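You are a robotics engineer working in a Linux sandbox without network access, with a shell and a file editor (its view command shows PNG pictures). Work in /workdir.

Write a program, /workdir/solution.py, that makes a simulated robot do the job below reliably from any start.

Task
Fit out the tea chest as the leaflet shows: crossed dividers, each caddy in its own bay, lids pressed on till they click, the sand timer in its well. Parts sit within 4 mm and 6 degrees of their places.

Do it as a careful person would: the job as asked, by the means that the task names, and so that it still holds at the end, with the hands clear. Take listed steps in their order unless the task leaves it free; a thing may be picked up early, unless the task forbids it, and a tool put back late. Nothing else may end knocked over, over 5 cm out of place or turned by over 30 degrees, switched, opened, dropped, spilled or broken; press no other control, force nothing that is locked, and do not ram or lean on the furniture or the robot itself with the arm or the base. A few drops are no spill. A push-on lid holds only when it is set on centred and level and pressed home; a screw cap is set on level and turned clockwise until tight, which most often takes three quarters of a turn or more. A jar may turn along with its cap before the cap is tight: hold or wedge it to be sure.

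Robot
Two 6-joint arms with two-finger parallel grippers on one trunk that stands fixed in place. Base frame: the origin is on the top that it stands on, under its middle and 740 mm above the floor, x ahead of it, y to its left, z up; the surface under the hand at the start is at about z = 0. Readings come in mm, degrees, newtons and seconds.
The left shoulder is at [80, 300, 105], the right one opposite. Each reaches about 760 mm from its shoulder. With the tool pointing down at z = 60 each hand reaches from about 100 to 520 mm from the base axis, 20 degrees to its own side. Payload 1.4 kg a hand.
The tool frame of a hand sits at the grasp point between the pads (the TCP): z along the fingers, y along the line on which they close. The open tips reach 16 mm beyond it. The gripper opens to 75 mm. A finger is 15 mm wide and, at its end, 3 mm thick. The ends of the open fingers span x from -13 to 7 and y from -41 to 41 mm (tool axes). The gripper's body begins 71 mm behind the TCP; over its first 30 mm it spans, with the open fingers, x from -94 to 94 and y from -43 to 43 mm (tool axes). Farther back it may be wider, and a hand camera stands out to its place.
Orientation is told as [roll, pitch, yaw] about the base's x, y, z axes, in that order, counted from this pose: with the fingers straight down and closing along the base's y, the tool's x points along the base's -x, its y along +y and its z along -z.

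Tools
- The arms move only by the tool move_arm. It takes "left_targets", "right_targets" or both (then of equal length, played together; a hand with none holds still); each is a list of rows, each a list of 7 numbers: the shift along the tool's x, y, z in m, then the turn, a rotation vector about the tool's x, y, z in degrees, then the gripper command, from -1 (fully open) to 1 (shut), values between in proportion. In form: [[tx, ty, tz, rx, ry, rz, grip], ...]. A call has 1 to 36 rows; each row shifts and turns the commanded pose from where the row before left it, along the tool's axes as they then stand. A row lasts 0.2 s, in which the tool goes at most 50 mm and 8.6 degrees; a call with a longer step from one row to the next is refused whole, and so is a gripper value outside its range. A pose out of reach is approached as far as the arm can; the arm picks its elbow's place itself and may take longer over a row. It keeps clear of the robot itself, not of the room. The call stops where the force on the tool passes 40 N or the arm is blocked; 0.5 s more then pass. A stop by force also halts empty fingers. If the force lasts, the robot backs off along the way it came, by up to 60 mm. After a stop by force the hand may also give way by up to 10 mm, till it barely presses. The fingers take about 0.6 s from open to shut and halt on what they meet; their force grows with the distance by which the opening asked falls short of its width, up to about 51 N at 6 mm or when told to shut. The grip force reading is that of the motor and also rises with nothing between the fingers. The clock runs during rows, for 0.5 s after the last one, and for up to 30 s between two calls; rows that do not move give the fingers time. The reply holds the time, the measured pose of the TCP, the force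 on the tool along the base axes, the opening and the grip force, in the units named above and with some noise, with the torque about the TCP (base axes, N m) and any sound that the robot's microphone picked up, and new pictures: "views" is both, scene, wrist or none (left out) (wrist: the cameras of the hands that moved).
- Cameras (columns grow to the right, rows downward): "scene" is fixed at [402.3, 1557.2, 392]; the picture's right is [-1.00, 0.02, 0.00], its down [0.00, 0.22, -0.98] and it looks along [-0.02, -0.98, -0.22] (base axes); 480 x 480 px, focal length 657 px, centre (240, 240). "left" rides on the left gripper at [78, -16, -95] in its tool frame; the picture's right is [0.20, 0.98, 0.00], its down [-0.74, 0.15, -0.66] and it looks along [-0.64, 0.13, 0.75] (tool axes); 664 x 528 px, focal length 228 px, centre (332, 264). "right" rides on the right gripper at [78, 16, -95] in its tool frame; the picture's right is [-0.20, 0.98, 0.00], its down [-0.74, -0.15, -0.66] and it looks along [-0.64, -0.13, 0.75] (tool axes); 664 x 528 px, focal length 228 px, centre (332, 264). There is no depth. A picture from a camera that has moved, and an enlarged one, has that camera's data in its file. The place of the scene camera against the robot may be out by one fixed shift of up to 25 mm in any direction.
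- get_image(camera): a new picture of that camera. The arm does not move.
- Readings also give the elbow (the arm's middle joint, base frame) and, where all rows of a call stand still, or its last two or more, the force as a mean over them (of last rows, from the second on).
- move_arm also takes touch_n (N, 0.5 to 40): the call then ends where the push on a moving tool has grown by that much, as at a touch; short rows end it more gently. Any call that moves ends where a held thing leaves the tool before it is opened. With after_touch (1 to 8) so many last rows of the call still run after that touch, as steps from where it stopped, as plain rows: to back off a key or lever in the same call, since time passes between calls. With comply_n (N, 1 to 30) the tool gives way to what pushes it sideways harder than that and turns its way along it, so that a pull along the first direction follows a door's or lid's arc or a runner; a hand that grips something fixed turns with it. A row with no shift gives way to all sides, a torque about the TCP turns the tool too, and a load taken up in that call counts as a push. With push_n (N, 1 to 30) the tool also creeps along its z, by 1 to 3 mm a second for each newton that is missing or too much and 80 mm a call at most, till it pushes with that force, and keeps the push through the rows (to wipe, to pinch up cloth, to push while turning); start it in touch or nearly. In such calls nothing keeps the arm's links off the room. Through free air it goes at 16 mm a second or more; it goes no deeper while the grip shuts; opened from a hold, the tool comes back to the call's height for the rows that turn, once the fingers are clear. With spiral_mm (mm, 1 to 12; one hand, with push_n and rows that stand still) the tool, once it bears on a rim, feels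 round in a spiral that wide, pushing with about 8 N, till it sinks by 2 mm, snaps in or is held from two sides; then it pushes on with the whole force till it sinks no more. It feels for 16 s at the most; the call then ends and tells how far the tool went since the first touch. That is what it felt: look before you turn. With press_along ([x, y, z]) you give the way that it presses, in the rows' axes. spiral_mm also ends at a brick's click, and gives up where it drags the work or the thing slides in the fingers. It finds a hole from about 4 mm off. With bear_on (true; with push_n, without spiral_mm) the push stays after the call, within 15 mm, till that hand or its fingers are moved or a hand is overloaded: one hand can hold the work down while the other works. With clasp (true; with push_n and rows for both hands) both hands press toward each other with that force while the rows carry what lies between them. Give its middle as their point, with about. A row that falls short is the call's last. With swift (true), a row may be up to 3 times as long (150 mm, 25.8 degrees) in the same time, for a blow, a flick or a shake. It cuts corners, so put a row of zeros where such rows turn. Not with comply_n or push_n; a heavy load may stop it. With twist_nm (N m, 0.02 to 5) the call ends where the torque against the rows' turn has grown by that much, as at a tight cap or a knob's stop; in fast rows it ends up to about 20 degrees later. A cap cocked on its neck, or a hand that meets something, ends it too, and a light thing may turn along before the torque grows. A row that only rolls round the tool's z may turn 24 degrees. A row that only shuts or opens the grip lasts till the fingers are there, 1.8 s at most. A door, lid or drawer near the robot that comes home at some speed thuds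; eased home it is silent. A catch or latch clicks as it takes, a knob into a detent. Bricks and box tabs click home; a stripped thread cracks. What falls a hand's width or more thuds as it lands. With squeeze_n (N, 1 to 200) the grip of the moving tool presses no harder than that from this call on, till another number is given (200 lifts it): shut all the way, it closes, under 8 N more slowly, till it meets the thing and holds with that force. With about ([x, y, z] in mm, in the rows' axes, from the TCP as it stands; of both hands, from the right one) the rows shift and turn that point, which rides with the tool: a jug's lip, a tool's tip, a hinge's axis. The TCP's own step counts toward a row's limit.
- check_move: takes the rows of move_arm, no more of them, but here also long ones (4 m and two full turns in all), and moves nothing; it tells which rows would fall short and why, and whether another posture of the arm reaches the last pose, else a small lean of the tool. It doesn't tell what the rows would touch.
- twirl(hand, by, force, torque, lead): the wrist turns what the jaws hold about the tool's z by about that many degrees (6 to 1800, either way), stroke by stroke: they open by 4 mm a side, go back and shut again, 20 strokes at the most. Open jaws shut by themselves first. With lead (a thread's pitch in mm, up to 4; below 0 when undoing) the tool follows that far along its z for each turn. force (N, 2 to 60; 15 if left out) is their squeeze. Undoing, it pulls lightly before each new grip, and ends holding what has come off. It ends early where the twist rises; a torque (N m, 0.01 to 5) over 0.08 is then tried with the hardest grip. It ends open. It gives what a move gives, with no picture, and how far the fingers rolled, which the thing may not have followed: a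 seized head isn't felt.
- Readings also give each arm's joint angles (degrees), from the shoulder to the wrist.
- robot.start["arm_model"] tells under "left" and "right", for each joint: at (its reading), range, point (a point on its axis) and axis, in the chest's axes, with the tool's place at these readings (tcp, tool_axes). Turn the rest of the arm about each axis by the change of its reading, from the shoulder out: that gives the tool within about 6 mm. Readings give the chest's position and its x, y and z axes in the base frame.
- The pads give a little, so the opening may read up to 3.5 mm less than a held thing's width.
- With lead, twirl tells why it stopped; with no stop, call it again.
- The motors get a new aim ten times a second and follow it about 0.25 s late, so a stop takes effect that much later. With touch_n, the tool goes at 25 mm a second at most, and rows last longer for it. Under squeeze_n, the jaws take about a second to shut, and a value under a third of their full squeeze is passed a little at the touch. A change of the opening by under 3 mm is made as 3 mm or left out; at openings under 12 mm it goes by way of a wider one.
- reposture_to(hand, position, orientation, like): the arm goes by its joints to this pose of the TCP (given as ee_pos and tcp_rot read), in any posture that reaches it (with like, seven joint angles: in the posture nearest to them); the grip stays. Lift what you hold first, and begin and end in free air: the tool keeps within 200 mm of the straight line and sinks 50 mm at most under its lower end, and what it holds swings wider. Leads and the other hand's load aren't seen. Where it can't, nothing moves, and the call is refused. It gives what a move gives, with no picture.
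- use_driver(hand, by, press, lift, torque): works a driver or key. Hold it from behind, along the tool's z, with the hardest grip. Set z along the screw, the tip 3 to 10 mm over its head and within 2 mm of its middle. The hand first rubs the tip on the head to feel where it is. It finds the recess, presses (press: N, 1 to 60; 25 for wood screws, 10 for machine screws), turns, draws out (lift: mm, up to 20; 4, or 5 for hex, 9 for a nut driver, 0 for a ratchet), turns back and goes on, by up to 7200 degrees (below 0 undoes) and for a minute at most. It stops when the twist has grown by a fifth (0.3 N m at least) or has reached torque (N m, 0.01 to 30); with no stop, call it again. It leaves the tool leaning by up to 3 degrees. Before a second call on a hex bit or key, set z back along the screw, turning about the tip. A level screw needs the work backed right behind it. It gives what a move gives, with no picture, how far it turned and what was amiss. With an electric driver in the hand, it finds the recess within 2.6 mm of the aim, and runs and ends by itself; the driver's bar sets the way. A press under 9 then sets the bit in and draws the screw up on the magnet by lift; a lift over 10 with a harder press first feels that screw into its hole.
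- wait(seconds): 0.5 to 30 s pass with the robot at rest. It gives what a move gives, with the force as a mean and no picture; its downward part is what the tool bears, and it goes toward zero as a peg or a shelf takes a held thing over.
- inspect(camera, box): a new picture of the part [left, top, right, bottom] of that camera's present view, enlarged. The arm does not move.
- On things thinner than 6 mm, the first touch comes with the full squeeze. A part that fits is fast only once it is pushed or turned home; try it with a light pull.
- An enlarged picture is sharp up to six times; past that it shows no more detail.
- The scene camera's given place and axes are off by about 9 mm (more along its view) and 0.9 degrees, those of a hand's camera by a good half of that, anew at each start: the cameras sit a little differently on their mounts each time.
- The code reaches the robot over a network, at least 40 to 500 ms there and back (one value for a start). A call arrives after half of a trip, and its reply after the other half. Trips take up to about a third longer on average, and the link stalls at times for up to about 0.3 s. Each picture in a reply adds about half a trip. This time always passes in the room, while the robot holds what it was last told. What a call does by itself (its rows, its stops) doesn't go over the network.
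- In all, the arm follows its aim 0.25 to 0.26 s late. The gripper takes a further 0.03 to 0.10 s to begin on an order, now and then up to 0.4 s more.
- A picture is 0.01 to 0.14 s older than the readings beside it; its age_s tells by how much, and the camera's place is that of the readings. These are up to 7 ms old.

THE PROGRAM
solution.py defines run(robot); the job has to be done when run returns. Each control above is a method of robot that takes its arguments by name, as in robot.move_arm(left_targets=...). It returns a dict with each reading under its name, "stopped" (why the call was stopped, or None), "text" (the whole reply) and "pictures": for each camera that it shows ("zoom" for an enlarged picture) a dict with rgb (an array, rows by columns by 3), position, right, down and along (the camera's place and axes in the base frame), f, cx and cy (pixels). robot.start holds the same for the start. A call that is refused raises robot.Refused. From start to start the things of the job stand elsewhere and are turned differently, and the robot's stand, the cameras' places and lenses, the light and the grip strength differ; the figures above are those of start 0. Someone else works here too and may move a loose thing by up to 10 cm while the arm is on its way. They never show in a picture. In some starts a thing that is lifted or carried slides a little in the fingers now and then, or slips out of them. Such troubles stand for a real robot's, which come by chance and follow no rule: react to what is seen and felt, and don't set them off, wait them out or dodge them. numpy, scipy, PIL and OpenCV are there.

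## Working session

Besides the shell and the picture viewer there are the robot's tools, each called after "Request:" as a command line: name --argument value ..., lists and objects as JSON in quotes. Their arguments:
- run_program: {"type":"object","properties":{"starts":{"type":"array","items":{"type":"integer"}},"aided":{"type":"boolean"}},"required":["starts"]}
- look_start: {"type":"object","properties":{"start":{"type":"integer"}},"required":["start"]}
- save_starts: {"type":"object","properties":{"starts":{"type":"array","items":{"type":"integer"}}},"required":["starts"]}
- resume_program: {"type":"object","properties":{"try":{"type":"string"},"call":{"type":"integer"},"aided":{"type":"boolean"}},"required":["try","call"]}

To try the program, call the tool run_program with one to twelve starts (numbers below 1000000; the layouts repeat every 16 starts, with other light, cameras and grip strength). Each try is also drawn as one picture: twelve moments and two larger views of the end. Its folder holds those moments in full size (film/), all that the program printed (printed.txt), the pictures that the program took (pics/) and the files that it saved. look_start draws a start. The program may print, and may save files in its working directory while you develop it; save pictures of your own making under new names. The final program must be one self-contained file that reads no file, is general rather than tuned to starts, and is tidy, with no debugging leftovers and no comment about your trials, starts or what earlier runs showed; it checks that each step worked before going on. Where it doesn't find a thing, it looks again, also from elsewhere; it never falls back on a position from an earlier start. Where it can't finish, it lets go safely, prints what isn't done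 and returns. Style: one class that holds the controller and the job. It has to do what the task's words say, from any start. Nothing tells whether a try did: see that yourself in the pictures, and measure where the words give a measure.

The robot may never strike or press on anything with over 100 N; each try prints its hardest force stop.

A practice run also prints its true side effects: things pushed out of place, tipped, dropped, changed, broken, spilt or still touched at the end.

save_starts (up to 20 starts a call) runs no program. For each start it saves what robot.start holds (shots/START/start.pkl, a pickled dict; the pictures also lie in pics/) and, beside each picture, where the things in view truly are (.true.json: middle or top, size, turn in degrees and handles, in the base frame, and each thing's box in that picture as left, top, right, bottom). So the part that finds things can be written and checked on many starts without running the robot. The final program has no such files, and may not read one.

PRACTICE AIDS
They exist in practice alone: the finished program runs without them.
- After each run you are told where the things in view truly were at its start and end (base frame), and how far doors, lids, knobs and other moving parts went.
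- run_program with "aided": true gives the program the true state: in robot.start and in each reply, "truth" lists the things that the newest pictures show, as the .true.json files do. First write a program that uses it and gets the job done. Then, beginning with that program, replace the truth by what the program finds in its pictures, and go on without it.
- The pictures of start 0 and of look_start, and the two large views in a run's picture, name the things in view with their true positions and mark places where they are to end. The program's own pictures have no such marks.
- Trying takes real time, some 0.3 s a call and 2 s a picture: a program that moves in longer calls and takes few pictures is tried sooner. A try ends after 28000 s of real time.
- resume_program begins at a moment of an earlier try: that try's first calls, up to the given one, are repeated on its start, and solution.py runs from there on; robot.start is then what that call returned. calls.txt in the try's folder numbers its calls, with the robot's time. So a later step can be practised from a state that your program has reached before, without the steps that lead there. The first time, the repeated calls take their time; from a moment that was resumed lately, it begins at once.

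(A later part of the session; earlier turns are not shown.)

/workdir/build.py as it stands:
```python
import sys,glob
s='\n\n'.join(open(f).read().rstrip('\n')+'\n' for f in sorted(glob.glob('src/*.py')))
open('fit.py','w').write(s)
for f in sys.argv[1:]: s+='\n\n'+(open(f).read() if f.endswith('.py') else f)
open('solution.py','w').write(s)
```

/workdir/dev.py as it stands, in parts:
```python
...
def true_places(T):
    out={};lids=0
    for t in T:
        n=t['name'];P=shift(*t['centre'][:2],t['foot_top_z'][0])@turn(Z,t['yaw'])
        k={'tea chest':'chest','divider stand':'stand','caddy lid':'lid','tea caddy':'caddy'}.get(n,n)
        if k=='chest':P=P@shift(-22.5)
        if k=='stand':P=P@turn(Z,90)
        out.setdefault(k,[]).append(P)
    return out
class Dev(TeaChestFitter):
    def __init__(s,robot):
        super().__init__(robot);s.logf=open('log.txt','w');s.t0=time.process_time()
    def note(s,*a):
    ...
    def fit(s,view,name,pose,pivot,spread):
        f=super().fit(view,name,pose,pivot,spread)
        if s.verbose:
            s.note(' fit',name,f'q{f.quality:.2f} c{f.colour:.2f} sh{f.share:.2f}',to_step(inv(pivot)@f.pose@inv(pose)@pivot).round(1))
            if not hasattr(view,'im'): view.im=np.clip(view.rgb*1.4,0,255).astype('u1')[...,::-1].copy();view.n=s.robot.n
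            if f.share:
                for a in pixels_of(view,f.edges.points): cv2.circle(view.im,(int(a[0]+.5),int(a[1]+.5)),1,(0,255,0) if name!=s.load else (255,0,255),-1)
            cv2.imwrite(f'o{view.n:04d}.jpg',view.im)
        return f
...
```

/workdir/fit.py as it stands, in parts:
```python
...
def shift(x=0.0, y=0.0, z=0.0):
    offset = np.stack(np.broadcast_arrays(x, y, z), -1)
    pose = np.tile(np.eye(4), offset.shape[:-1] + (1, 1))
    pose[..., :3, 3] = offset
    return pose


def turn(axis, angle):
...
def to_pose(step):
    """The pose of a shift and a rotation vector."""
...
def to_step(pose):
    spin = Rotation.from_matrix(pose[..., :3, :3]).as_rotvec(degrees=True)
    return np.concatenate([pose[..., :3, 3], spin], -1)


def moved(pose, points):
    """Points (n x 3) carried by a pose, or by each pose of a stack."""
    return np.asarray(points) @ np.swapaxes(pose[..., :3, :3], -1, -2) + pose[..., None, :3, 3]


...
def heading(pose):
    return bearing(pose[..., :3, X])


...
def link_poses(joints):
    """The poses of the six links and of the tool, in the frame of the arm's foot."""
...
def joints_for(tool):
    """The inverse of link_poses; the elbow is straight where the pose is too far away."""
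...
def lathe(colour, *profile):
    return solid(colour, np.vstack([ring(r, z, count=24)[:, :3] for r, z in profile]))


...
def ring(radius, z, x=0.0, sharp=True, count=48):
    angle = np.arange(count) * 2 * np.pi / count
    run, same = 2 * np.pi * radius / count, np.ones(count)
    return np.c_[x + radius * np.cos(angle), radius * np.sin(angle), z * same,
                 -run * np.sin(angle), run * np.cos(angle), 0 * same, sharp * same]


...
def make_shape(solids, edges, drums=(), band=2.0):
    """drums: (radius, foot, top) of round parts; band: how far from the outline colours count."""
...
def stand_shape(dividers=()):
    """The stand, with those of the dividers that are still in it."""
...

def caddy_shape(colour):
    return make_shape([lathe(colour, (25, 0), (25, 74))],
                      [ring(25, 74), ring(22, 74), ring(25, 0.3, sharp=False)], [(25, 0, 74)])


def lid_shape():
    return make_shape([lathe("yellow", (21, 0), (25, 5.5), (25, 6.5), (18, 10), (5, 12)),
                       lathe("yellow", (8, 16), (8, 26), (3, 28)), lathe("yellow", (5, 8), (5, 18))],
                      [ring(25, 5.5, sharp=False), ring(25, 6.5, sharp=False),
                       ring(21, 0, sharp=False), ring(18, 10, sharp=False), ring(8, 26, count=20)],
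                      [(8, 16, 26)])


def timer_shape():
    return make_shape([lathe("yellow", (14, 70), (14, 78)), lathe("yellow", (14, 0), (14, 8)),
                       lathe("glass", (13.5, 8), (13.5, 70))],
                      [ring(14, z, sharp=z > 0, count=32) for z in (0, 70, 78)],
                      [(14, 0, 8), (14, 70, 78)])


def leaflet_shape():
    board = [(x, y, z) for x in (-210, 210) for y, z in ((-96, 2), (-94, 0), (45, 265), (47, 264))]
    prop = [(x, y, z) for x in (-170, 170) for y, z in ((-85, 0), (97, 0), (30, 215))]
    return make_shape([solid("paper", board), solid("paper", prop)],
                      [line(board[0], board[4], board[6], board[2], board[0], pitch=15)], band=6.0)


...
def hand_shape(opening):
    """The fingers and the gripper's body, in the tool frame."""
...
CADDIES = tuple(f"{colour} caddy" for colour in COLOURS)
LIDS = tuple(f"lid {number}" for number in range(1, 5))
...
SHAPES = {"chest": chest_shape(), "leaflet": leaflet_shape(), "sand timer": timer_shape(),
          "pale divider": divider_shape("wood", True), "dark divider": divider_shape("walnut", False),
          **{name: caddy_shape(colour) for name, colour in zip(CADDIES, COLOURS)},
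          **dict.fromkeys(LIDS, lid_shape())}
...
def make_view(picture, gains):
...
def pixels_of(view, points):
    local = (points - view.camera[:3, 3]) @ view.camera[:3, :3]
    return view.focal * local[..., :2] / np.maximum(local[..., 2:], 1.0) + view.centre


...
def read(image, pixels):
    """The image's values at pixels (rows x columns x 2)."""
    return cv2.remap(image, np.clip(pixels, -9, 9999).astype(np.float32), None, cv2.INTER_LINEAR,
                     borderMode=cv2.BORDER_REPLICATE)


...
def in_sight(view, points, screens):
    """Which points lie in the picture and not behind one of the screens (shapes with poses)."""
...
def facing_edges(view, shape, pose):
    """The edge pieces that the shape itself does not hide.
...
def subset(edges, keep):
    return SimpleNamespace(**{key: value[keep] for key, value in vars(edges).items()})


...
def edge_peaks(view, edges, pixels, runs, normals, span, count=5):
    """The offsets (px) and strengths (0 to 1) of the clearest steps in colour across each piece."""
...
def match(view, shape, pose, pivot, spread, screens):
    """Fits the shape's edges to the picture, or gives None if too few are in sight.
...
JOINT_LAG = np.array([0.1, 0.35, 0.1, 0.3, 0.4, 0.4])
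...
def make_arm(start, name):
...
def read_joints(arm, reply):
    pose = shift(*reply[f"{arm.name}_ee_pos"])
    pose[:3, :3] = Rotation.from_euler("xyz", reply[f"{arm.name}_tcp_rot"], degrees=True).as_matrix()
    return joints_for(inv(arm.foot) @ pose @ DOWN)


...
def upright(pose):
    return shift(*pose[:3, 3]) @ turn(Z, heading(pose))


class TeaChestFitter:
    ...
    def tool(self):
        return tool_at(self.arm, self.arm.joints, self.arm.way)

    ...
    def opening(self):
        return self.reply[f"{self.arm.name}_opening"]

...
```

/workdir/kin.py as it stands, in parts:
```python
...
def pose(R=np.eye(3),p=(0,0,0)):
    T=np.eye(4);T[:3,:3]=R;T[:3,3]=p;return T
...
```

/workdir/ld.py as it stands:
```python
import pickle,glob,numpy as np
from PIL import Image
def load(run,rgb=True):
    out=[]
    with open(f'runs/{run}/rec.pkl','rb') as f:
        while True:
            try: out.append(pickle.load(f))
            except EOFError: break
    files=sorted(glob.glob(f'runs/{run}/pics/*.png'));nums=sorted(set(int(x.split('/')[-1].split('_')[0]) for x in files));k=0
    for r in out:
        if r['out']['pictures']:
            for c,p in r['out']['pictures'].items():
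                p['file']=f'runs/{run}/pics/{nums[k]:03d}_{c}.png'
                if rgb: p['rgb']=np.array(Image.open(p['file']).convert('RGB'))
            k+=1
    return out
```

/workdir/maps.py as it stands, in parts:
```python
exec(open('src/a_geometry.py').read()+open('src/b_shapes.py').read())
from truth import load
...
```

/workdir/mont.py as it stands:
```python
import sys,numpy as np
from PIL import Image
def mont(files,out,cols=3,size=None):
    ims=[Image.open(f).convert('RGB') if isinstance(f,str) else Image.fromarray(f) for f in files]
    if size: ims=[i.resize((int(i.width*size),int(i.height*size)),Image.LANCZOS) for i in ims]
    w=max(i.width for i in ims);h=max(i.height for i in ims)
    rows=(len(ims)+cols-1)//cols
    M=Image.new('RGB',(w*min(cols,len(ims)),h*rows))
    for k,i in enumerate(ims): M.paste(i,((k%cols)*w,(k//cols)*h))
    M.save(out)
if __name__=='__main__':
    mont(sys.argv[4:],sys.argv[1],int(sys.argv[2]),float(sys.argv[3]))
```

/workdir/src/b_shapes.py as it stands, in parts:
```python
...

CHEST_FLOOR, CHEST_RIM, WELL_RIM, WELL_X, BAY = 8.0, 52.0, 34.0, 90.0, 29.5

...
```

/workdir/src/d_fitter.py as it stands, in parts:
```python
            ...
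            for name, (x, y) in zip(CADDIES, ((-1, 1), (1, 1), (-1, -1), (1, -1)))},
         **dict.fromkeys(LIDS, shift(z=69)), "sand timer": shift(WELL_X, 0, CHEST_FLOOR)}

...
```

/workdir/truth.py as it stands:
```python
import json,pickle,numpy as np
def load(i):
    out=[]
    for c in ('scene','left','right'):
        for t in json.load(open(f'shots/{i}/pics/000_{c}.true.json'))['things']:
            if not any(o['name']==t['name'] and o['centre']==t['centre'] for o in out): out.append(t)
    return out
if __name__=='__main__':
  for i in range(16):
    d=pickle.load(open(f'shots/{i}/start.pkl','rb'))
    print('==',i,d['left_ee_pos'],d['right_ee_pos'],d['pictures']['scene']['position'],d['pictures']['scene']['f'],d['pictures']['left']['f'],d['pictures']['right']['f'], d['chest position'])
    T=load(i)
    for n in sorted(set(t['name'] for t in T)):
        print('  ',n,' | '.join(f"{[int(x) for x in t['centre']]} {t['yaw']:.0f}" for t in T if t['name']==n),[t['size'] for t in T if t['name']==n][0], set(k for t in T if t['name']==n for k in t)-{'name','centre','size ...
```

```bash
cd /workdir; grep -E "plan|closed|down|pressed|sits|REPLY" runs/012*/log.txt | sed 's/stopped in row.*tool got//' | grep -v 'REPLY  {}' | cut -c1-200 | tail -n 36
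```

```text
[204 21s] down [ 0.21  0.43  0.15 -0.37 -0.08  0.51] 
[206 21s] pressed [ 0.32 -0.14  0.78 -0.27 -0.14  0.41]
[209 22s] sits [-0.99 -0.19  0.05  0.    0.    0.  ]
[209 22s] plan lid 1 0.11 0.07 0.21 15
[218 22s] closed 14.60 34.30
[230 22s] REPLY "}
[230 22s] down [ 0.7  -1.07  1.25 -0.09 -0.33 -0.09] 
[231 22s] REPLY None {'heard': 'snap'}
[232 22s] pressed [ 2.1  -1.44 -6.24  0.05 -1.24 -0.12]
[235 22s] sits [ 0. -0.  0.  0.  0. -0.]
[235 22s] plan lid 2 0.10 0.03 0.13 15
[244 23s] closed 14.60 33.90
[254 23s] REPLY "}
[254 23s] down [ 0.97  0.32  0.69  0.16 -0.13  0.1 ] 
[255 23s] REPLY None {'heard': 'snap'}
[256 23s] pressed [ 1.19 -0.37 -4.19  0.32 -1.04  0.06]
[259 23s] sits [ 0.19 -0.01 -0.19  0.    0.    0.  ]
[259 23s] plan lid 3 0.08 0.02 0.10 15
[268 23s] closed 14.60 33.70
[277 24s] REPLY "}
[277 24s] down [ 0.82 -0.58  2.34  0.25  0.08  0.27] 
[278 24s] REPLY None {'heard': 'snap'}
[279 24s] pressed [ 0.19 -0.08 -1.62  0.56 -0.46  0.36]
[282 24s] sits [-0.21 -0.21  1.13  0.    0.   -0.  ]
[282 24s] plan lid 4 3.86 0.06 3.99 44
[291 24s] closed 14.60 34.60
[303 24s] down [ 3.68  1.46  1.62  0.52 -0.76 -0.11] None
[304 24s] REPLY None {'heard': 'snap'}
[305 24s] pressed [15.3   9.83 -8.68  2.93 -4.24  0.15]
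[308 24s] sits [-0.07 -0.11  0.32  0.    0.   -0.  ]
[308 25s] plan sand timer 0.04 0.10 0.17 15
[317 25s] closed 27.60 14.50
[327 25s] REPLY "}
[327 25s] down [-0.74 -0.92  0.14  0.02  0.01 -0.14] 
[329 25s] pressed [-0.75 -1.64  0.57  0.01 -0.   -0.24]
[332 25s] sits [-0.24  2.54  2.7   0.    0.    0.  ]
```

View /workdir/runs/012_start0/film.png

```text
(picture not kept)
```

```bash
cd /workdir; ls runs/012_start0/o*.jpg | sed 's/.*o0//;s/.jpg//' | tr '\n' ' '; python mont.py v/a.png 3 .9 runs/012_start0/o0{055,081,108,117,216,220,225,235,315}.jpg
```

```text
041 043 046 050 052 053 055 065 067 069 072 076 078 079 081 086 093 101 103 105 108 112 114 115 117 124 131 133 135 138 142 144 145 147 157 159 161 164 168 170 171 173 183 185 187 190 194 196 197 199 209 211 213 216 220 222 223 225 235 237 239 242 246 248 249 251 259 261 263 266 270 272 273 275 282 284 286 289 293 295 296 298 308 310 312 315 319 321 322 324 332 
```

View /workdir/v/a.png

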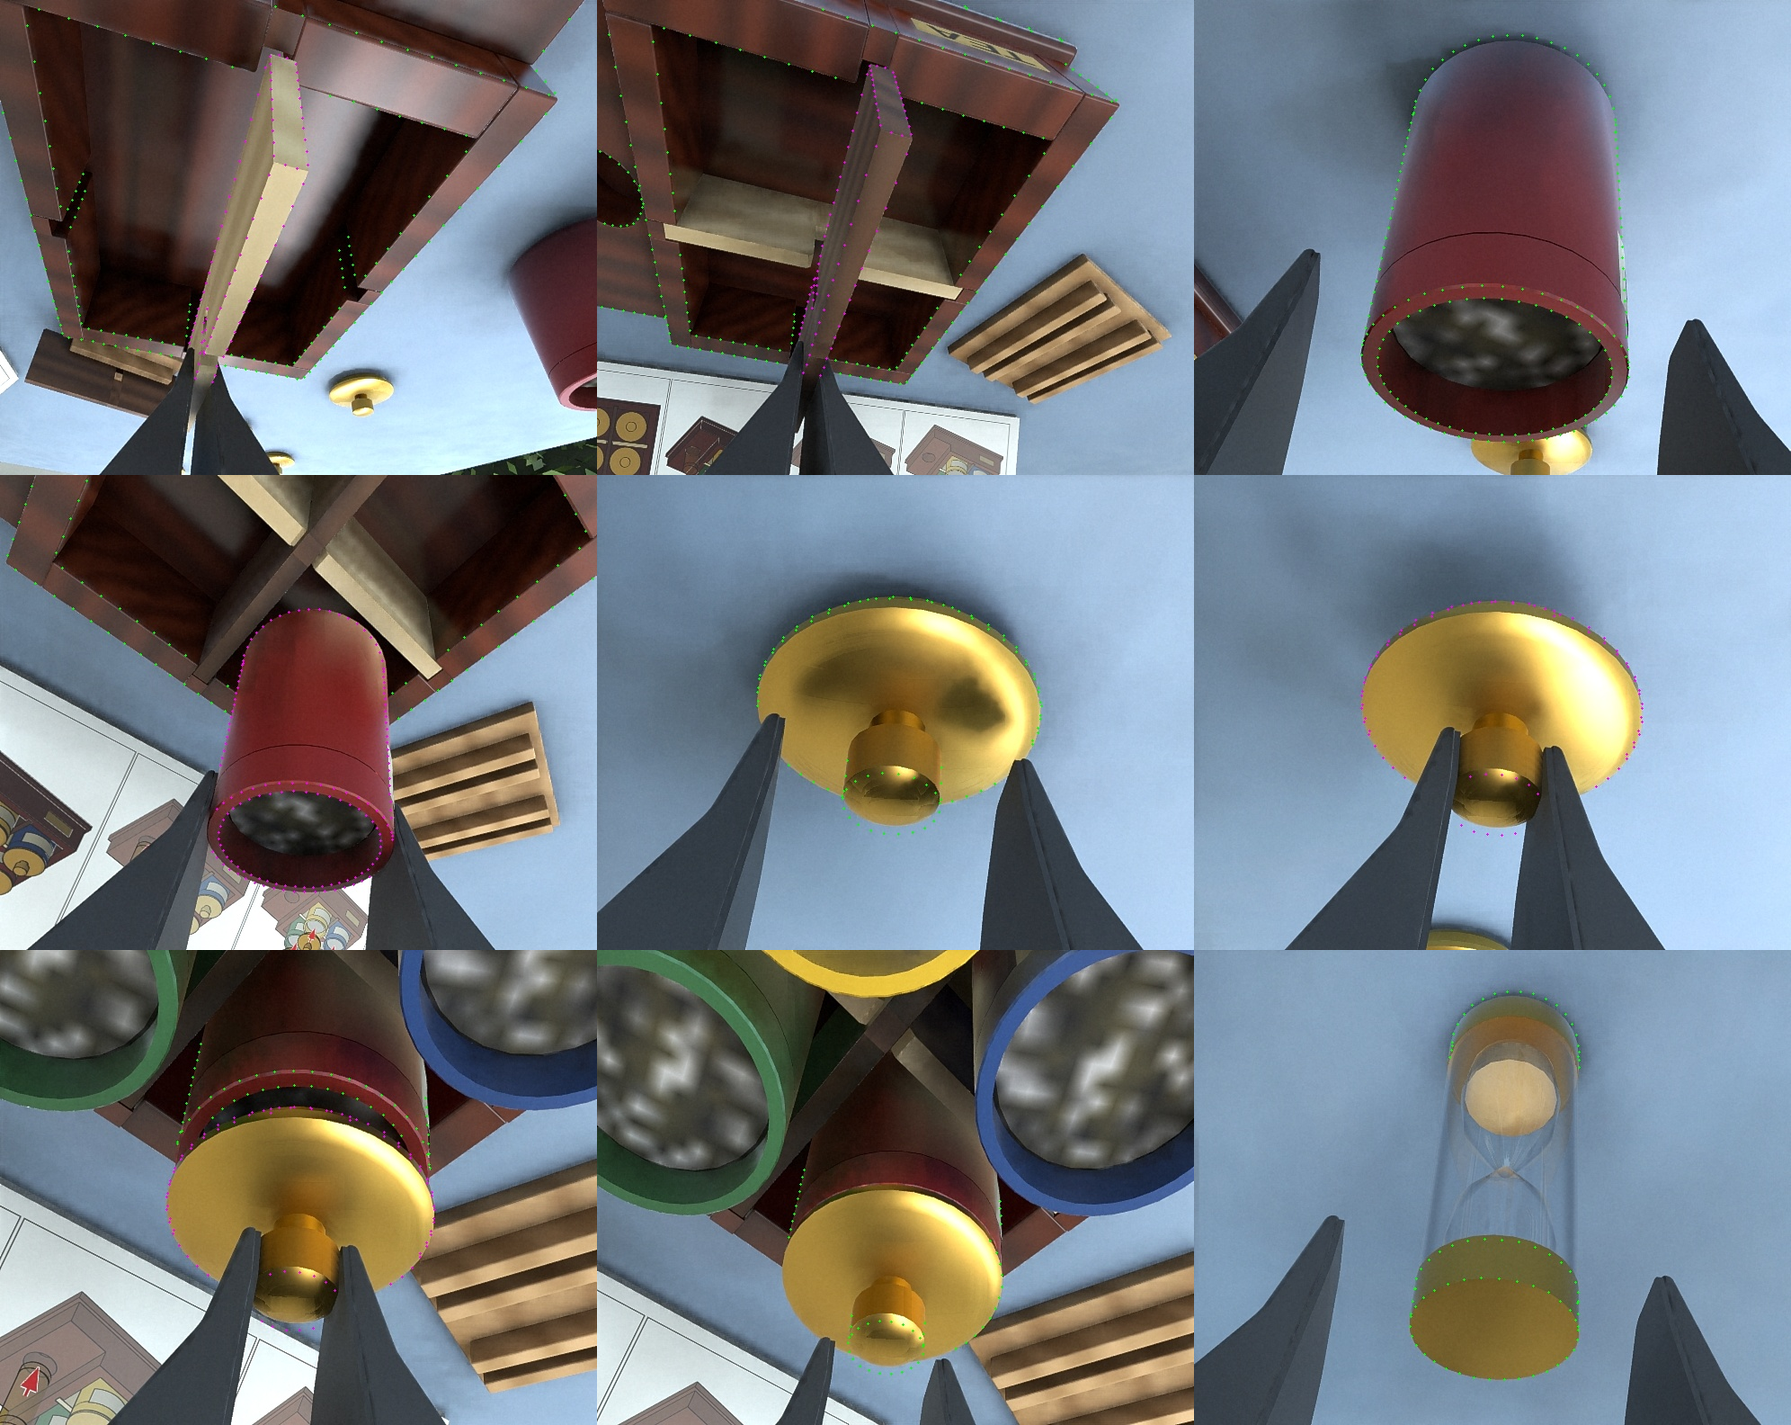

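```bash
cd /workdir; python - <<'E'
s=open('dev.py').read()
s=s.replace("        if s.verbose:\n","        if s.verbose:\n            pickle.dump(dict(n=getattr(view,'n',s.robot.n),name=name,pose=pose,pivot=pivot,spread=spread,camera=view.camera,mount=s.arm.mount,gains=s.arm.gains,opening=s.opening(),places=s.places,load=s.load,hold=s.hold,out=f.pose,quality=f.quality,arm=s.arm.name),s.fitf);s.fitf.flush()\n")
s=s.replace("s.logf=open('log.txt','w');","s.logf=open('log.txt','w');s.fitf=open('fits.pkl','wb');")
open('dev.py','w').write(s)
E
python build.py dev.py
cat > replay.py <<'E'
import sys,os,numpy as np
from PIL import Image
from ld import load
class Replay:
    Refused=KeyError
    def __init__(s,run): s.R=load(run,False);s.i=0;s.start=s.get()
    def get(s):
        o=dict(s.R[s.i]['out']);s.i+=1
        o['pictures']={c:dict(p,rgb=np.array(Image.open('/workdir/'+p['file']).convert('RGB'))) for c,p in o['pictures'].items()};return o
    def __getattr__(s,name):
        def f(**k):
            if s.i>=len(s.R) or s.R[s.i]['name']!=name: raise SystemExit(f'diverged at {s.i}')
            return s.get()
        return f
if __name__=='__main__':
    import solution
    r=Replay(sys.argv[1]);os.makedirs('rp',exist_ok=True);os.chdir('rp');os.system('rm -f *.jpg');solution.run(r)
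E
python replay.py 012_start0; cp rp/fits.pkl runs/012_start0/
cat > fits.py <<'E'
from fit import *
import fit,pickle
from ld import load
from PIL import Image
from mont import mont
np.set_printoptions(suppress=True,linewidth=200,precision=2)
def fits(run,test=lambda d:True):
    R=load(run,False)
    with open(f'runs/{run}/fits.pkl','rb') as f:
        while True:
            try: d=SimpleNamespace(**pickle.load(f))
            except EOFError: return
            if not test(d): continue
            p=dict(list(R[d.n-1]['out']['pictures'].values())[0]);p['rgb']=np.array(Image.open(p['file']).convert('RGB'))
            d.view=make_view(p,d.gains);d.view.camera=d.camera;d.tool=d.camera@inv(d.mount);d.run=run
            P=dict(d.places)
            if d.load: P[d.load]=d.tool@d.hold
            d.screens=[(hand_shape(d.opening),d.tool)]+[(SHAPES[k] if k!='stand' else stand_shape(),v) for k,v in P.items() if k in SHAPES and k not in(d.name,'wall')]
            yield d
def draw(v,*ms):
    im=np.clip(v.rgb*1.3,0,255).astype('u1').copy()
    for m in ms:
        if m:
            for a in pixels_of(v,m.edges.points): cv2.circle(im,(int(a[0]+.5),int(a[1]+.5)),1,(0,255,0),-1)
    return im
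E
cat > lathefit.py <<'E'
from fits import *
import sys
def fitrings(runs,names,fixed):
    G={};rows=[]
    for run in runs:
      for d in fits(run,lambda d:d.name in names and d.quality>.6 and d.spread[0]<3):
        S=SHAPES[d.name];v=d.view;pv=d.out@shift(z=S.height*.7);sp=np.array([1,1,1,.4,.4,.01]) if d.name!=d.load else np.array([1,1,1,1,1,.01])
        m=match(v,S,d.out,pv,sp,d.screens)
        if not m: continue
        e=facing_edges(v,S,m.pose);e=subset(e,in_sight(v,e.points,d.screens))
        px=pixels_of(v,e.points);ru=pixels_of(v,e.points+e.runs/2)-pixels_of(v,e.points-e.runs/2);n=np.c_[-ru[:,1],ru[:,0]]/norm(ru,axis=1,keepdims=True)
        r,st=edge_peaks(v,e,px,ru,n,10,4);k=(st*np.exp(-r**2/50)).argmax(1);r=r[np.arange(len(k)),k];st=st[np.arange(len(k)),k]
        L=moved(inv(m.pose),e.points);vert=abs(e.runs@m.pose[:3,2])>1;rad=norm(L[:,:2],axis=1)
        g=[G.setdefault((round(a,1),('side',int(b//20)*20) if c else round(b,1)),len(G)) for a,b,c in zip(rad,L[:,2],vert)]
        J=lambda P:((pixels_of(v,P)-px)*n).sum(-1)*100
        rows.append((J(moved(pv@to_pose(np.diag(sp*[4,4,4,1,1,1])/100)@inv(pv),e.points)).T,J(moved(m.pose,L+L*[1,1,0]/rad[:,None]/100)),J(moved(m.pose,L+[0,0,.01])),np.array(g),r,st,to_step(inv(pv)@m.pose@inv(d.out if d.name==d.load else upright(d.out))@pv)/sp*[0,0,0,1,1,0]))
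    x=np.zeros(2*len(G));res=[r[4]*0 for r in rows];pr=np.ones(2*len(G))
    for k,w in fixed: pr[2*G[k]+w]=1e6
    for it in range(8):
        A=np.diag(pr);b=0
        for i,(Jp,Jr,Jz,g,r,st,x0) in enumerate(rows):
            Jg=np.zeros((len(r),len(x)));Jg[np.arange(len(r)),2*g]=Jr;Jg[np.arange(len(r)),2*g+1]=Jz
            w=np.sqrt(st/(1+res[i]**2));P=np.vstack([Jp*w[:,None],np.eye(6)*2]);Q=np.vstack([Jg*w[:,None],np.zeros((6,len(x)))]);rr=np.r_[r*w,-2*x0]
            res[i]=r-Jg@x-Jp@np.linalg.lstsq(P,rr-Q@x,rcond=None)[0]
            Q=Q-P@np.linalg.lstsq(P,Q,rcond=None)[0];A=A+Q.T@Q;b=b+Q.T@rr
        x=np.linalg.solve(A,b)
    g=np.concatenate([r[3] for r in rows]);st=np.concatenate([r[5] for r in rows]);rs=np.concatenate(res);print(names[0],len(rows))
    for k,i in G.items(): print('  ',*k,x[2*i:2*i+2],(g==i).sum(),f'st {st[g==i].mean():.2f} res {np.median(abs(rs[g==i])):.2f}')
if __name__=='__main__':
    R=sys.argv[1:]
    top=lambda n:tuple(np.round([norm(SHAPES[n].edges[0,:2]),SHAPES[n].edges[0,2]],1))
    for N in(CADDIES,LIDS,('sand timer',)): fitrings(R,N,[(top(N[0]),0),(top(N[0]),1)])
E
python - <<'E'
s=open('src/b_shapes.py').read()
a=s.index('def caddy_shape');b=s.index('def leaflet_shape')
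s=s[:a]+'''def caddy_shape(colour):
    return make_shape([lathe(colour, (25, 0), (25, 74))],
                      [ring(25, 74), ring(22, 74), ring(25, 0, sharp=False)], [(25, 0, 74)])


def lid_shape():
    brim = (25, 7.0), (25, 8.0), (18, 10.5), (5, 12.5)
    knob = (8, 17), (8, 25.5), (6, 27.2)
    return make_shape([lathe("yellow", *brim), lathe("yellow", (21.5, 0), (21.5, 7)),
                       lathe("yellow", *knob, (2, 28)), lathe("yellow", (5, 8), (5, 18))],
                      [ring(25, 7.0), ring(25, 8.0, sharp=False), ring(21.5, 0, sharp=False),
                       ring(18, 10.5, sharp=False), ring(8, 25.5, count=20), ring(8, 17, count=20)],
                      [(8, 17, 25.5)])


def timer_shape():
    return make_shape([lathe("yellow", (14, 70), (14, 78)), lathe("yellow", (14, 0), (14, 8)),
                       lathe("glass", (13.5, 8), (13.5, 70))],
                      [ring(14, z, sharp=z > 0, count=32) for z in (78, 70, 0)],
                      [(14, 0, 8), (14, 70, 78)])


'''+s[b:]
open('src/b_shapes.py','w').write(s)
E
python build.py dev.py; python lathefit.py 012_start0
python - <<'E'
from fits import *
ims=[]
for d in fits('012_start0',lambda d:d.n in(289,293,298,308,332,235) and d.name not in CADDIES+('chest',)):
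    m=match(d.view,SHAPES[d.name],d.pose,d.pivot,np.maximum(d.spread,[2,1,2,0,0,0]),d.screens);ims.append(draw(d.view,m));print(d.n,d.quality,m.quality)
mont(ims,'v/a.png',3,.9)
E
```

```text
red caddy 33
   25.0 74.0 [-0. -0.] 1159 st 0.63 res 0.51
   22.0 74.0 [0.1  0.11] 1271 st 0.50 res 0.21
   25.0 -0.0 [0.2  1.12] 483 st 0.50 res 0.54
   25.0 ('side', 0) [ 0.29 -0.  ] 294 st 0.51 res 0.35
   25.0 ('side', 20) [0.17 0.  ] 320 st 0.54 res 0.77
   25.0 ('side', 40) [0.03 0.  ] 352 st 0.56 res 0.90
   25.0 ('side', 60) [0.14 0.  ] 220 st 0.72 res 0.35
lid 1 23
   25.0 7.0 [0. 0.] 602 st 0.66 res 0.63
   25.0 8.0 [-0.1  -0.56] 611 st 0.72 res 0.58
   21.5 0.0 [-0.11 -0.11] 344 st 0.63 res 0.92
   8.0 25.5 [-0.1  -0.64] 309 st 0.53 res 0.97
   8.0 17.0 [ 0.09 -0.8 ] 194 st 0.35 res 1.09
   8.0 ('side', 0) [0.01 0.  ] 22 st 0.50 res 0.23
   8.0 ('side', 20) [0. 0.] 44 st 0.49 res 0.24
   18.0 10.5 [ 1.72 -0.82] 74 st 0.39 res 0.66
sand timer 6
   14.0 78.0 [0. 0.] 168 st 0.68 res 0.13
   14.0 70.0 [ 0.07 -0.9 ] 87 st 0.50 res 0.18
   14.0 0.0 [-0.03  0.81] 85 st 0.47 res 0.46
   14.0 ('side', 0) [-0.04 -0.  ] 30 st 0.59 res 0.50
   14.0 ('side', 60) [-0.01  0.  ] 18 st 0.65 res 0.09
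235 0.5355268175153021 0.8845361865938769
289 0.688673714961389 0.7208886977596254
293 0.8058637588887319 0.7509878152975181
298 0.7681476528990983 0.6074253597426257
308 0.7531353658302622 0.7166287004964864
332 0.8868904256433596 0.9150866622880239
```

View /workdir/v/a.png

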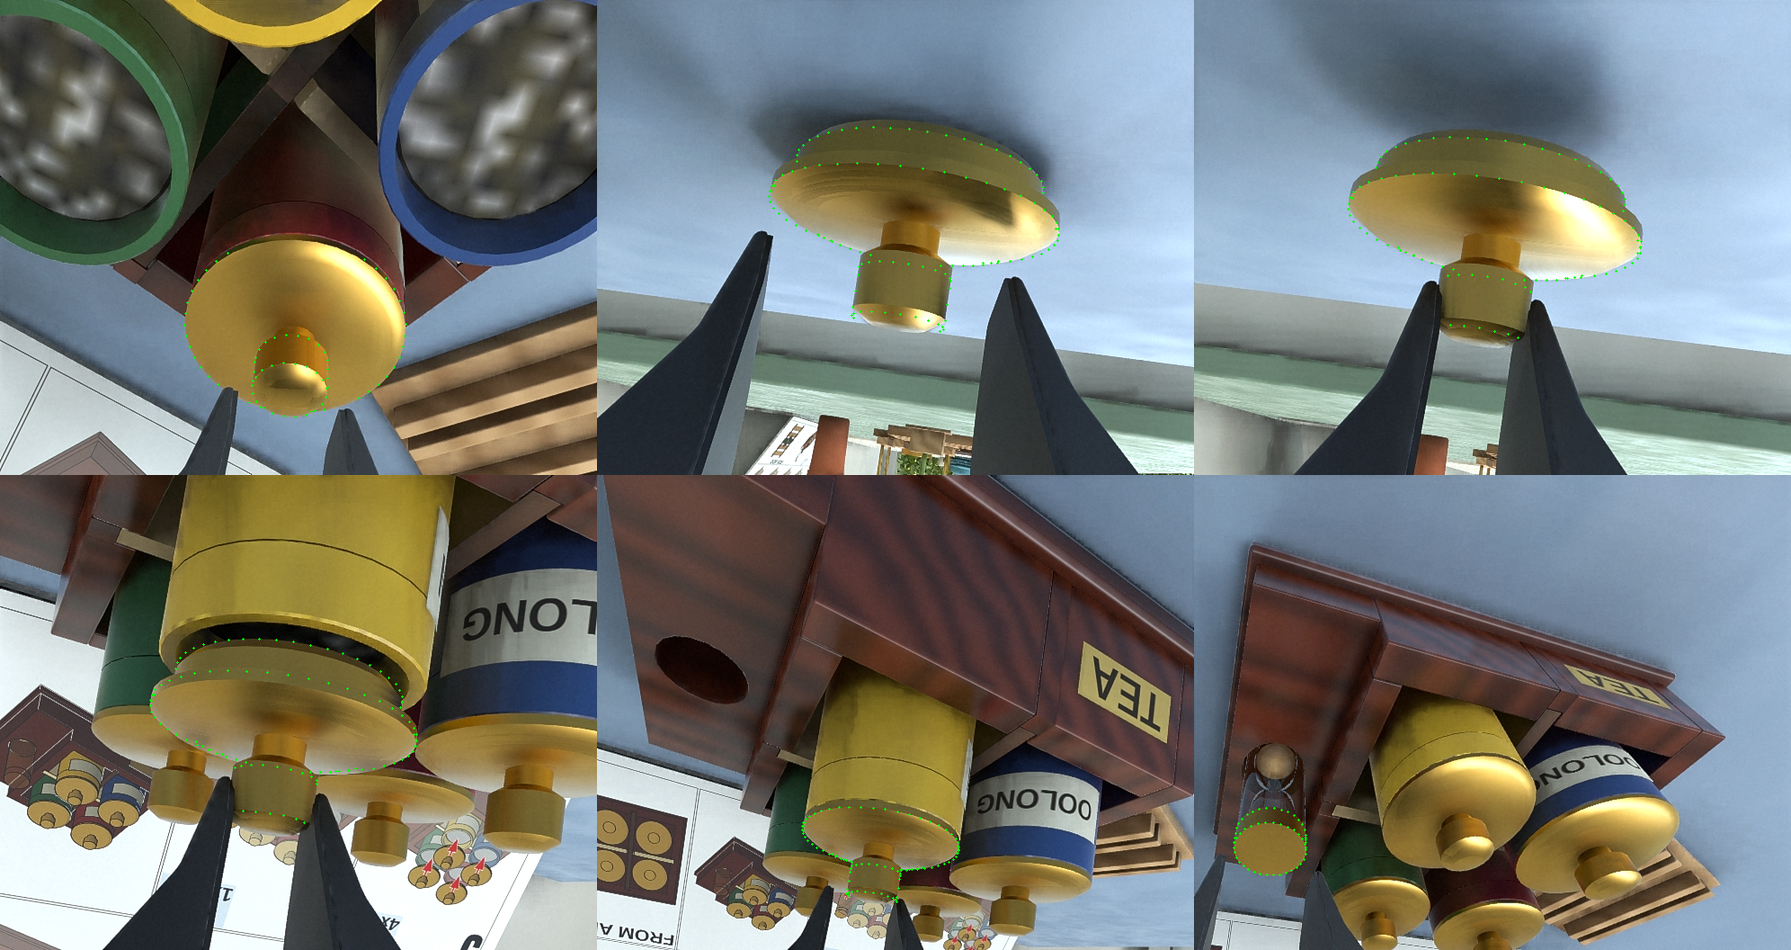

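```bash
cd /workdir; python - <<'E'
s=open('src/b_shapes.py').read()
a=s.index('def caddy_shape');b=s.index('def leaflet_shape')
s=s[:a]+'''def caddy_shape(colour):
    return make_shape([lathe(colour, (24.4, 0), (25.1, 0.8), (25.1, 73.4), (24.6, 74))],
                      [ring(22, 74), ring(24.6, 74), ring(25.1, 0.8, sharp=False)], [(25.1, 0.8, 73.4)])


def lid_shape():
    brim, plug = ((25, 7), (25, 9), (18, 11.3), (5, 13)), ((20.5, 0), (21.7, 3), (21.7, 7))
    knob, neck = ((8, 17.5), (8, 26), (6, 27.6), (2, 28)), ((5, 10), (5, 18))
    return make_shape([lathe("yellow", *profile) for profile in (brim, plug, knob, neck)],
                      [ring(*brim[1]), ring(*brim[0], sharp=False), ring(*plug[0], sharp=False),
                       ring(*knob[0], count=20), ring(*knob[1], count=20), ring(*knob[2], sharp=False, count=16)],
                      [(8, 17.5, 26)])


def timer_shape():
    return make_shape([lathe("yellow", (14, 69), (14, 78)), lathe("yellow", (14, 0), (14, 9)),
                       lathe("glass", (13.5, 9), (13.5, 69))],
                      [ring(14, z, sharp=z > 0, count=32) for z in (78, 69, 0)],
                      [(14, 0, 9), (14, 69, 78)])


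'''+s[b:]
s=s.replace("= 8.0, 52.0","= 9.0, 52.0")
open('src/b_shapes.py','w').write(s)
E
python build.py dev.py; python lathefit.py 012_start0
python - <<'E'
from fits import *
ims=[]
for d in fits('012_start0',lambda d:d.n in(289,293,220) and d.name not in CADDIES+('chest',)):
    m=match(d.view,SHAPES[d.name],d.pose,d.pivot,np.maximum(d.spread,[2,1,2,0,0,0]),d.screens);print(d.n,d.quality,m.quality)
    im=cv2.resize(np.clip(d.view.rgb*1.4,0,255).astype('u1')[110:420,160:530],None,fx=1.6,fy=1.6)
    for a in pixels_of(d.view,m.edges.points): cv2.circle(im,(int((a[0]-159.5)*1.6),int((a[1]-109.5)*1.6)),1,(0,0,255),-1)
    ims.append(im)
# unrolled labels
import truth
T=[t for t in truth.load(0) if t['name']=='tea caddy']
for d in fits('012_start0',lambda d:d.n in(103,133,157,183,159,185)):
    a,z=np.meshgrid(np.radians(np.arange(-180,180,.61)+T[CADDIES.index(d.name)]['yaw']),np.arange(74,0,-.25))
    P=moved(d.out,np.stack([25.3*np.cos(a),25.3*np.sin(a),z],-1));e=d.camera[:3,3]-P
    im=(np.clip(read(d.view.rgb,pixels_of(d.view,P))*1.4,0,255)*((e[...,0]*np.cos(a)+e[...,1]*np.sin(a))>0)[...,None]).astype('u1');im[::40,::49]=(0,255,0);im[:,295]=255;ims.append(im)
mont(ims,'v/a.png',3)
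E
```

```text
red caddy 33
   22.0 74.0 [ 0. -0.] 1273 st 0.50 res 0.12
   24.6 74.0 [ 0.14 -0.01] 1172 st 0.62 res 0.20
   25.1 0.8 [0.05 1.23] 483 st 0.52 res 0.16
   25.1 ('side', 0) [0.07 0.  ] 252 st 0.50 res 0.10
   25.1 ('side', 20) [ 0.03 -0.  ] 314 st 0.54 res 0.26
   25.1 ('side', 40) [-0.07 -0.  ] 407 st 0.57 res 0.85
   25.1 ('side', 60) [-0.  0.] 171 st 0.74 res 0.37
lid 1 23
   25.0 9.0 [-0. -0.] 915 st 0.63 res 0.23
   25.0 7.0 [ 0.02 -0.02] 359 st 0.73 res 0.33
   20.5 -0.0 [-0.13  0.25] 291 st 0.66 res 0.79
   8.0 17.5 [-0.01 -0.46] 199 st 0.44 res 0.25
   8.0 26.0 [-0.02  0.15] 311 st 0.57 res 0.30
   6.0 27.6 [ 1.03 -0.68] 127 st 0.75 res 0.43
   8.0 ('side', 0) [ 0.04 -0.  ] 22 st 0.50 res 0.14
   8.0 ('side', 20) [ 0.04 -0.  ] 44 st 0.50 res 0.22
sand timer 6
   14.0 78.0 [ 0. -0.] 168 st 0.68 res 0.12
   14.0 69.0 [0.07 0.08] 87 st 0.50 res 0.18
   14.0 0.0 [-0.04  0.81] 85 st 0.47 res 0.48
   14.0 ('side', 0) [-0.02  0.  ] 30 st 0.58 res 0.48
   14.0 ('side', 60) [-0.01  0.  ] 18 st 0.65 res 0.09
220 0.8127235145454065 0.877459104427853
289 0.688673714961389 0.8123126382350635
293 0.8058637588887319 0.8041815227285143Traceback (most recent call last):
  File "<stdin>", line 12, in <module>
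ValueError: tuple.index(x): x not in tuple
```

View /workdir/v/a.png

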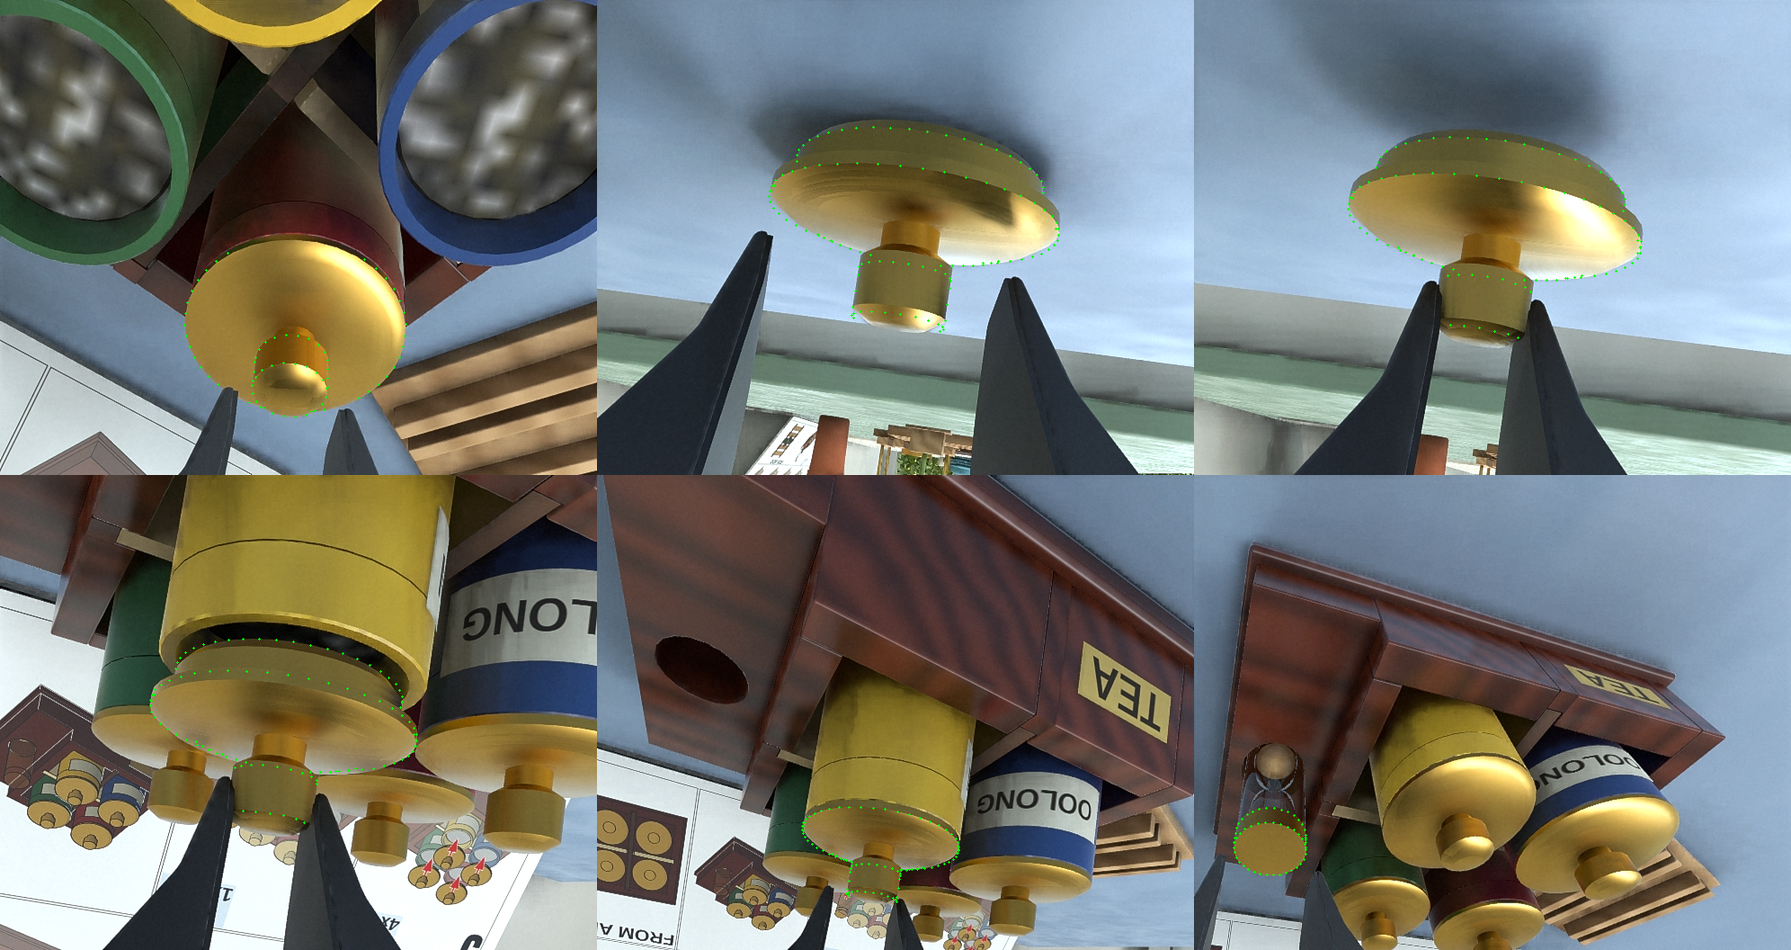

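```bash
cd /workdir; python - <<'E'
s=open('src/b_shapes.py').read()
s=s.replace("(24.4, 0), (25.1, 0.8), (25.1, 73.4), (24.6, 74)","(23.1, 0), (25.1, 2), (25.1, 73.5), (24.7, 74)").replace("ring(24.6, 74), ring(25.1, 0.8, sharp=False)], [(25.1, 0.8, 73.4)]","ring(24.7, 74), ring(25.1, 2, sharp=False)], [(25.1, 2, 73.5)]")
s=s.replace("(20.5, 0), (21.7, 3)","(20.3, 0), (21.7, 3)").replace("(8, 17.5), (8, 26), (6, 27.6), (2, 28)","(8, 17), (8, 26), (7, 27), (2, 28)").replace("(8, 17.5, 26)","(8, 17, 26)")
s=s.replace("sharp=z > 0, count=32) for z in (78, 69, 0)","sharp=z > 1, count=32) for z in (78, 69, 1)").replace("(14, 0), (14, 9)","(13, 0), (14, 1), (14, 9)").replace("(14, 0, 9)","(14, 1, 9)")
open('src/b_shapes.py','w').write(s)
E
sed -i 's/shift(z=69)/shift(z=67)/' src/d_fitter.py; python build.py dev.py
python - <<'E'
from fits import *
ims=[]
import truth
T=[t for t in truth.load(0) if t['name']=='tea caddy']
end=dict(zip(CADDIES,(153,67,-92,141)))
def un(d,P0,yaw):
    a,z=np.meshgrid(np.radians(np.arange(-180,180,.6)+yaw),np.arange(74,30,-.25))
    P=moved(P0@turn(Z,-heading(P0)),np.stack([25.3*np.cos(a),25.3*np.sin(a),z],-1));e=d.camera[:3,3]-P
    im=(np.clip(read(d.view.rgb,pixels_of(d.view,P))*1.4,0,255)*((e[...,0]*np.cos(a)+e[...,1]*np.sin(a))>0)[...,None]).astype('u1');im[::40,::50]=im[1::40,::50]=(0,255,0);im[:,300]=255;ims.append(im)
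for d in fits('012_start0',lambda d:d.n in(103,133,157,183,161,187) and d.name in CADDIES): un(d,d.out,T[CADDIES.index(d.name)]['yaw'])
for d in fits('012_start0',lambda d:d.n in(223,249,273,296,282,308) and d.name in CADDIES): un(d,d.out,end[d.name])
mont(ims,'v/a.png',3)
E
```

```text
(no output)
```

View /workdir/v/a.png

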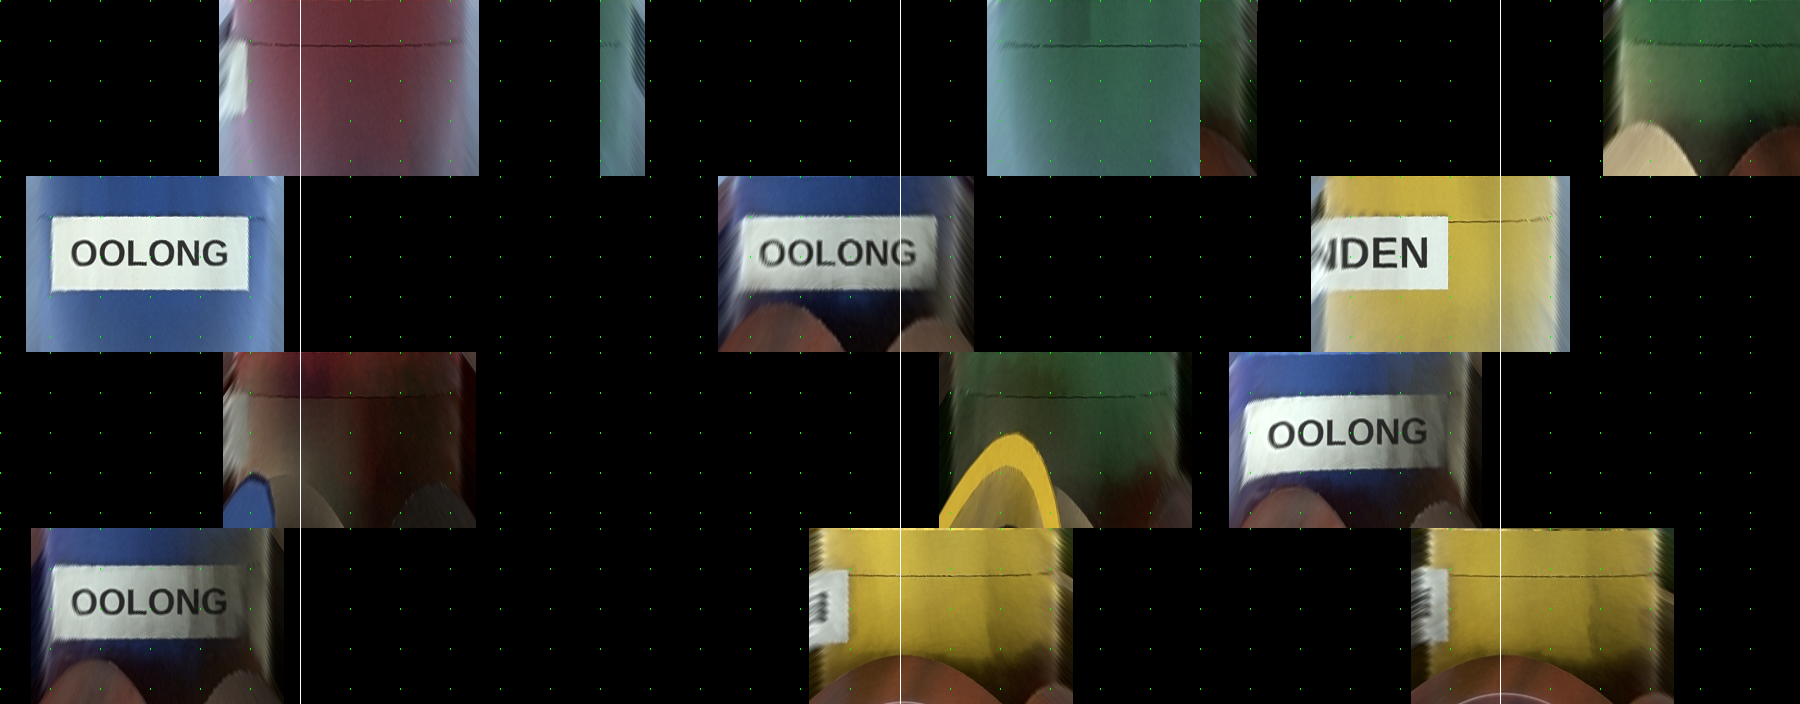

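```bash
cd /workdir; cat > fric.py <<'E'
from fit import *
from ld import load
import sys
np.set_printoptions(suppress=True,linewidth=200,precision=2)
def data(run):
    R=load(run,False);h=max(('left','right'),key=lambda h:sum(h+'_targets' in r['args'] for r in R));a=make_arm(R[0]['out'],h);q=a.joints;D=[]
    for r in R[1:]:
        o=r['out']
        if h+'_targets' not in r['args']: continue
        C=[link_poses(q)[-1]]
        for row in r['args'][h+'_targets']: C.append(C[-1]@to_pose(np.array(row[:6])*[1000,1000,1000,1,1,1]))
        A=joints_for(np.array(C));q1=read_joints(a,o);ok=not o['stopped'] and 'push_n' not in r['args'] and norm(o[h+'_wrist_force'])<5
        J=to_step(inv(link_poses(q1)[-1])@link_poses(q1+np.eye(6)*.01)[-1]).T*100
        D.append((np.diff(A,axis=0),q1-q,ok,J,norm(C[-1][:3,3]-C[0][:3,3]),r['n']));q=q1
    return D
def res(x,D,lo=.05,hi=20):
    w=np.zeros(6);out=[];pok=True;carry=0
    for dA,dq,ok,J,size,n in D:
        w0=w
        for d in dA: w=np.clip(w+d/abs(x[6:12]),-1,1)
        e=dq-(dA.sum(0)-x[:6]*(w-w0))+carry
        if ok and pok and lo<size<hi: out.append(J@e);carry=e*x[12]
        else: carry=0
        pok=ok
    return np.array(out)
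for run in sys.argv[1:]:
    D=data(run);x0=np.r_[JOINT_LAG,JOINT_LAG,0]
    r=res(x0,D);print(run,len(r),'now',r.std(0),'none',res(np.r_[[0]*6,JOINT_LAG,0],D).std(0))
    x=least_squares(lambda x:res(np.r_[x[:6],x],D).ravel(),x0[6:],loss='soft_l1').x;print('  tied',x,res(np.r_[x[:6],x],D).std(0),res(np.r_[x[:6],x],D,hi=3).std(0))
    x=least_squares(lambda x:res(x,D).ravel(),x0,loss='soft_l1').x;print('  free',x,res(x,D).std(0))
E
python fric.py 012_start0 010_start13
```

```text
012_start0 83 now [1.03 0.75 1.07 0.14 0.25 0.14] none [2.19 1.01 1.9  0.33 0.56 0.35]
  tied [0.03 0.25 0.09 0.41 0.43 0.35 0.35] [1.   0.59 0.73 0.14 0.22 0.15] [0.67 0.52 0.55 0.12 0.16 0.11]
  free [0.04 0.26 0.11 0.44 0.41 0.3  0.2  0.33 0.1  0.27 0.48 0.39 0.35] [0.95 0.57 0.71 0.14 0.21 0.15]
010_start13 57 now [0.89 0.6  0.63 0.12 0.2  0.13] none [0.8  0.93 1.64 0.24 0.18 0.21]
  tied [ 0.06  0.33 -0.    0.34  0.54  0.43  0.4 ] [0.68 0.47 0.65 0.1  0.13 0.1 ] [0.69 0.48 0.57 0.1  0.12 0.11]
  free [ 0.16  0.26  0.09  0.38  0.44  0.52  0.72  0.34 -0.98  0.38  0.33  0.39  0.46] [0.68 0.46 0.6  0.1  0.13 0.11]
```

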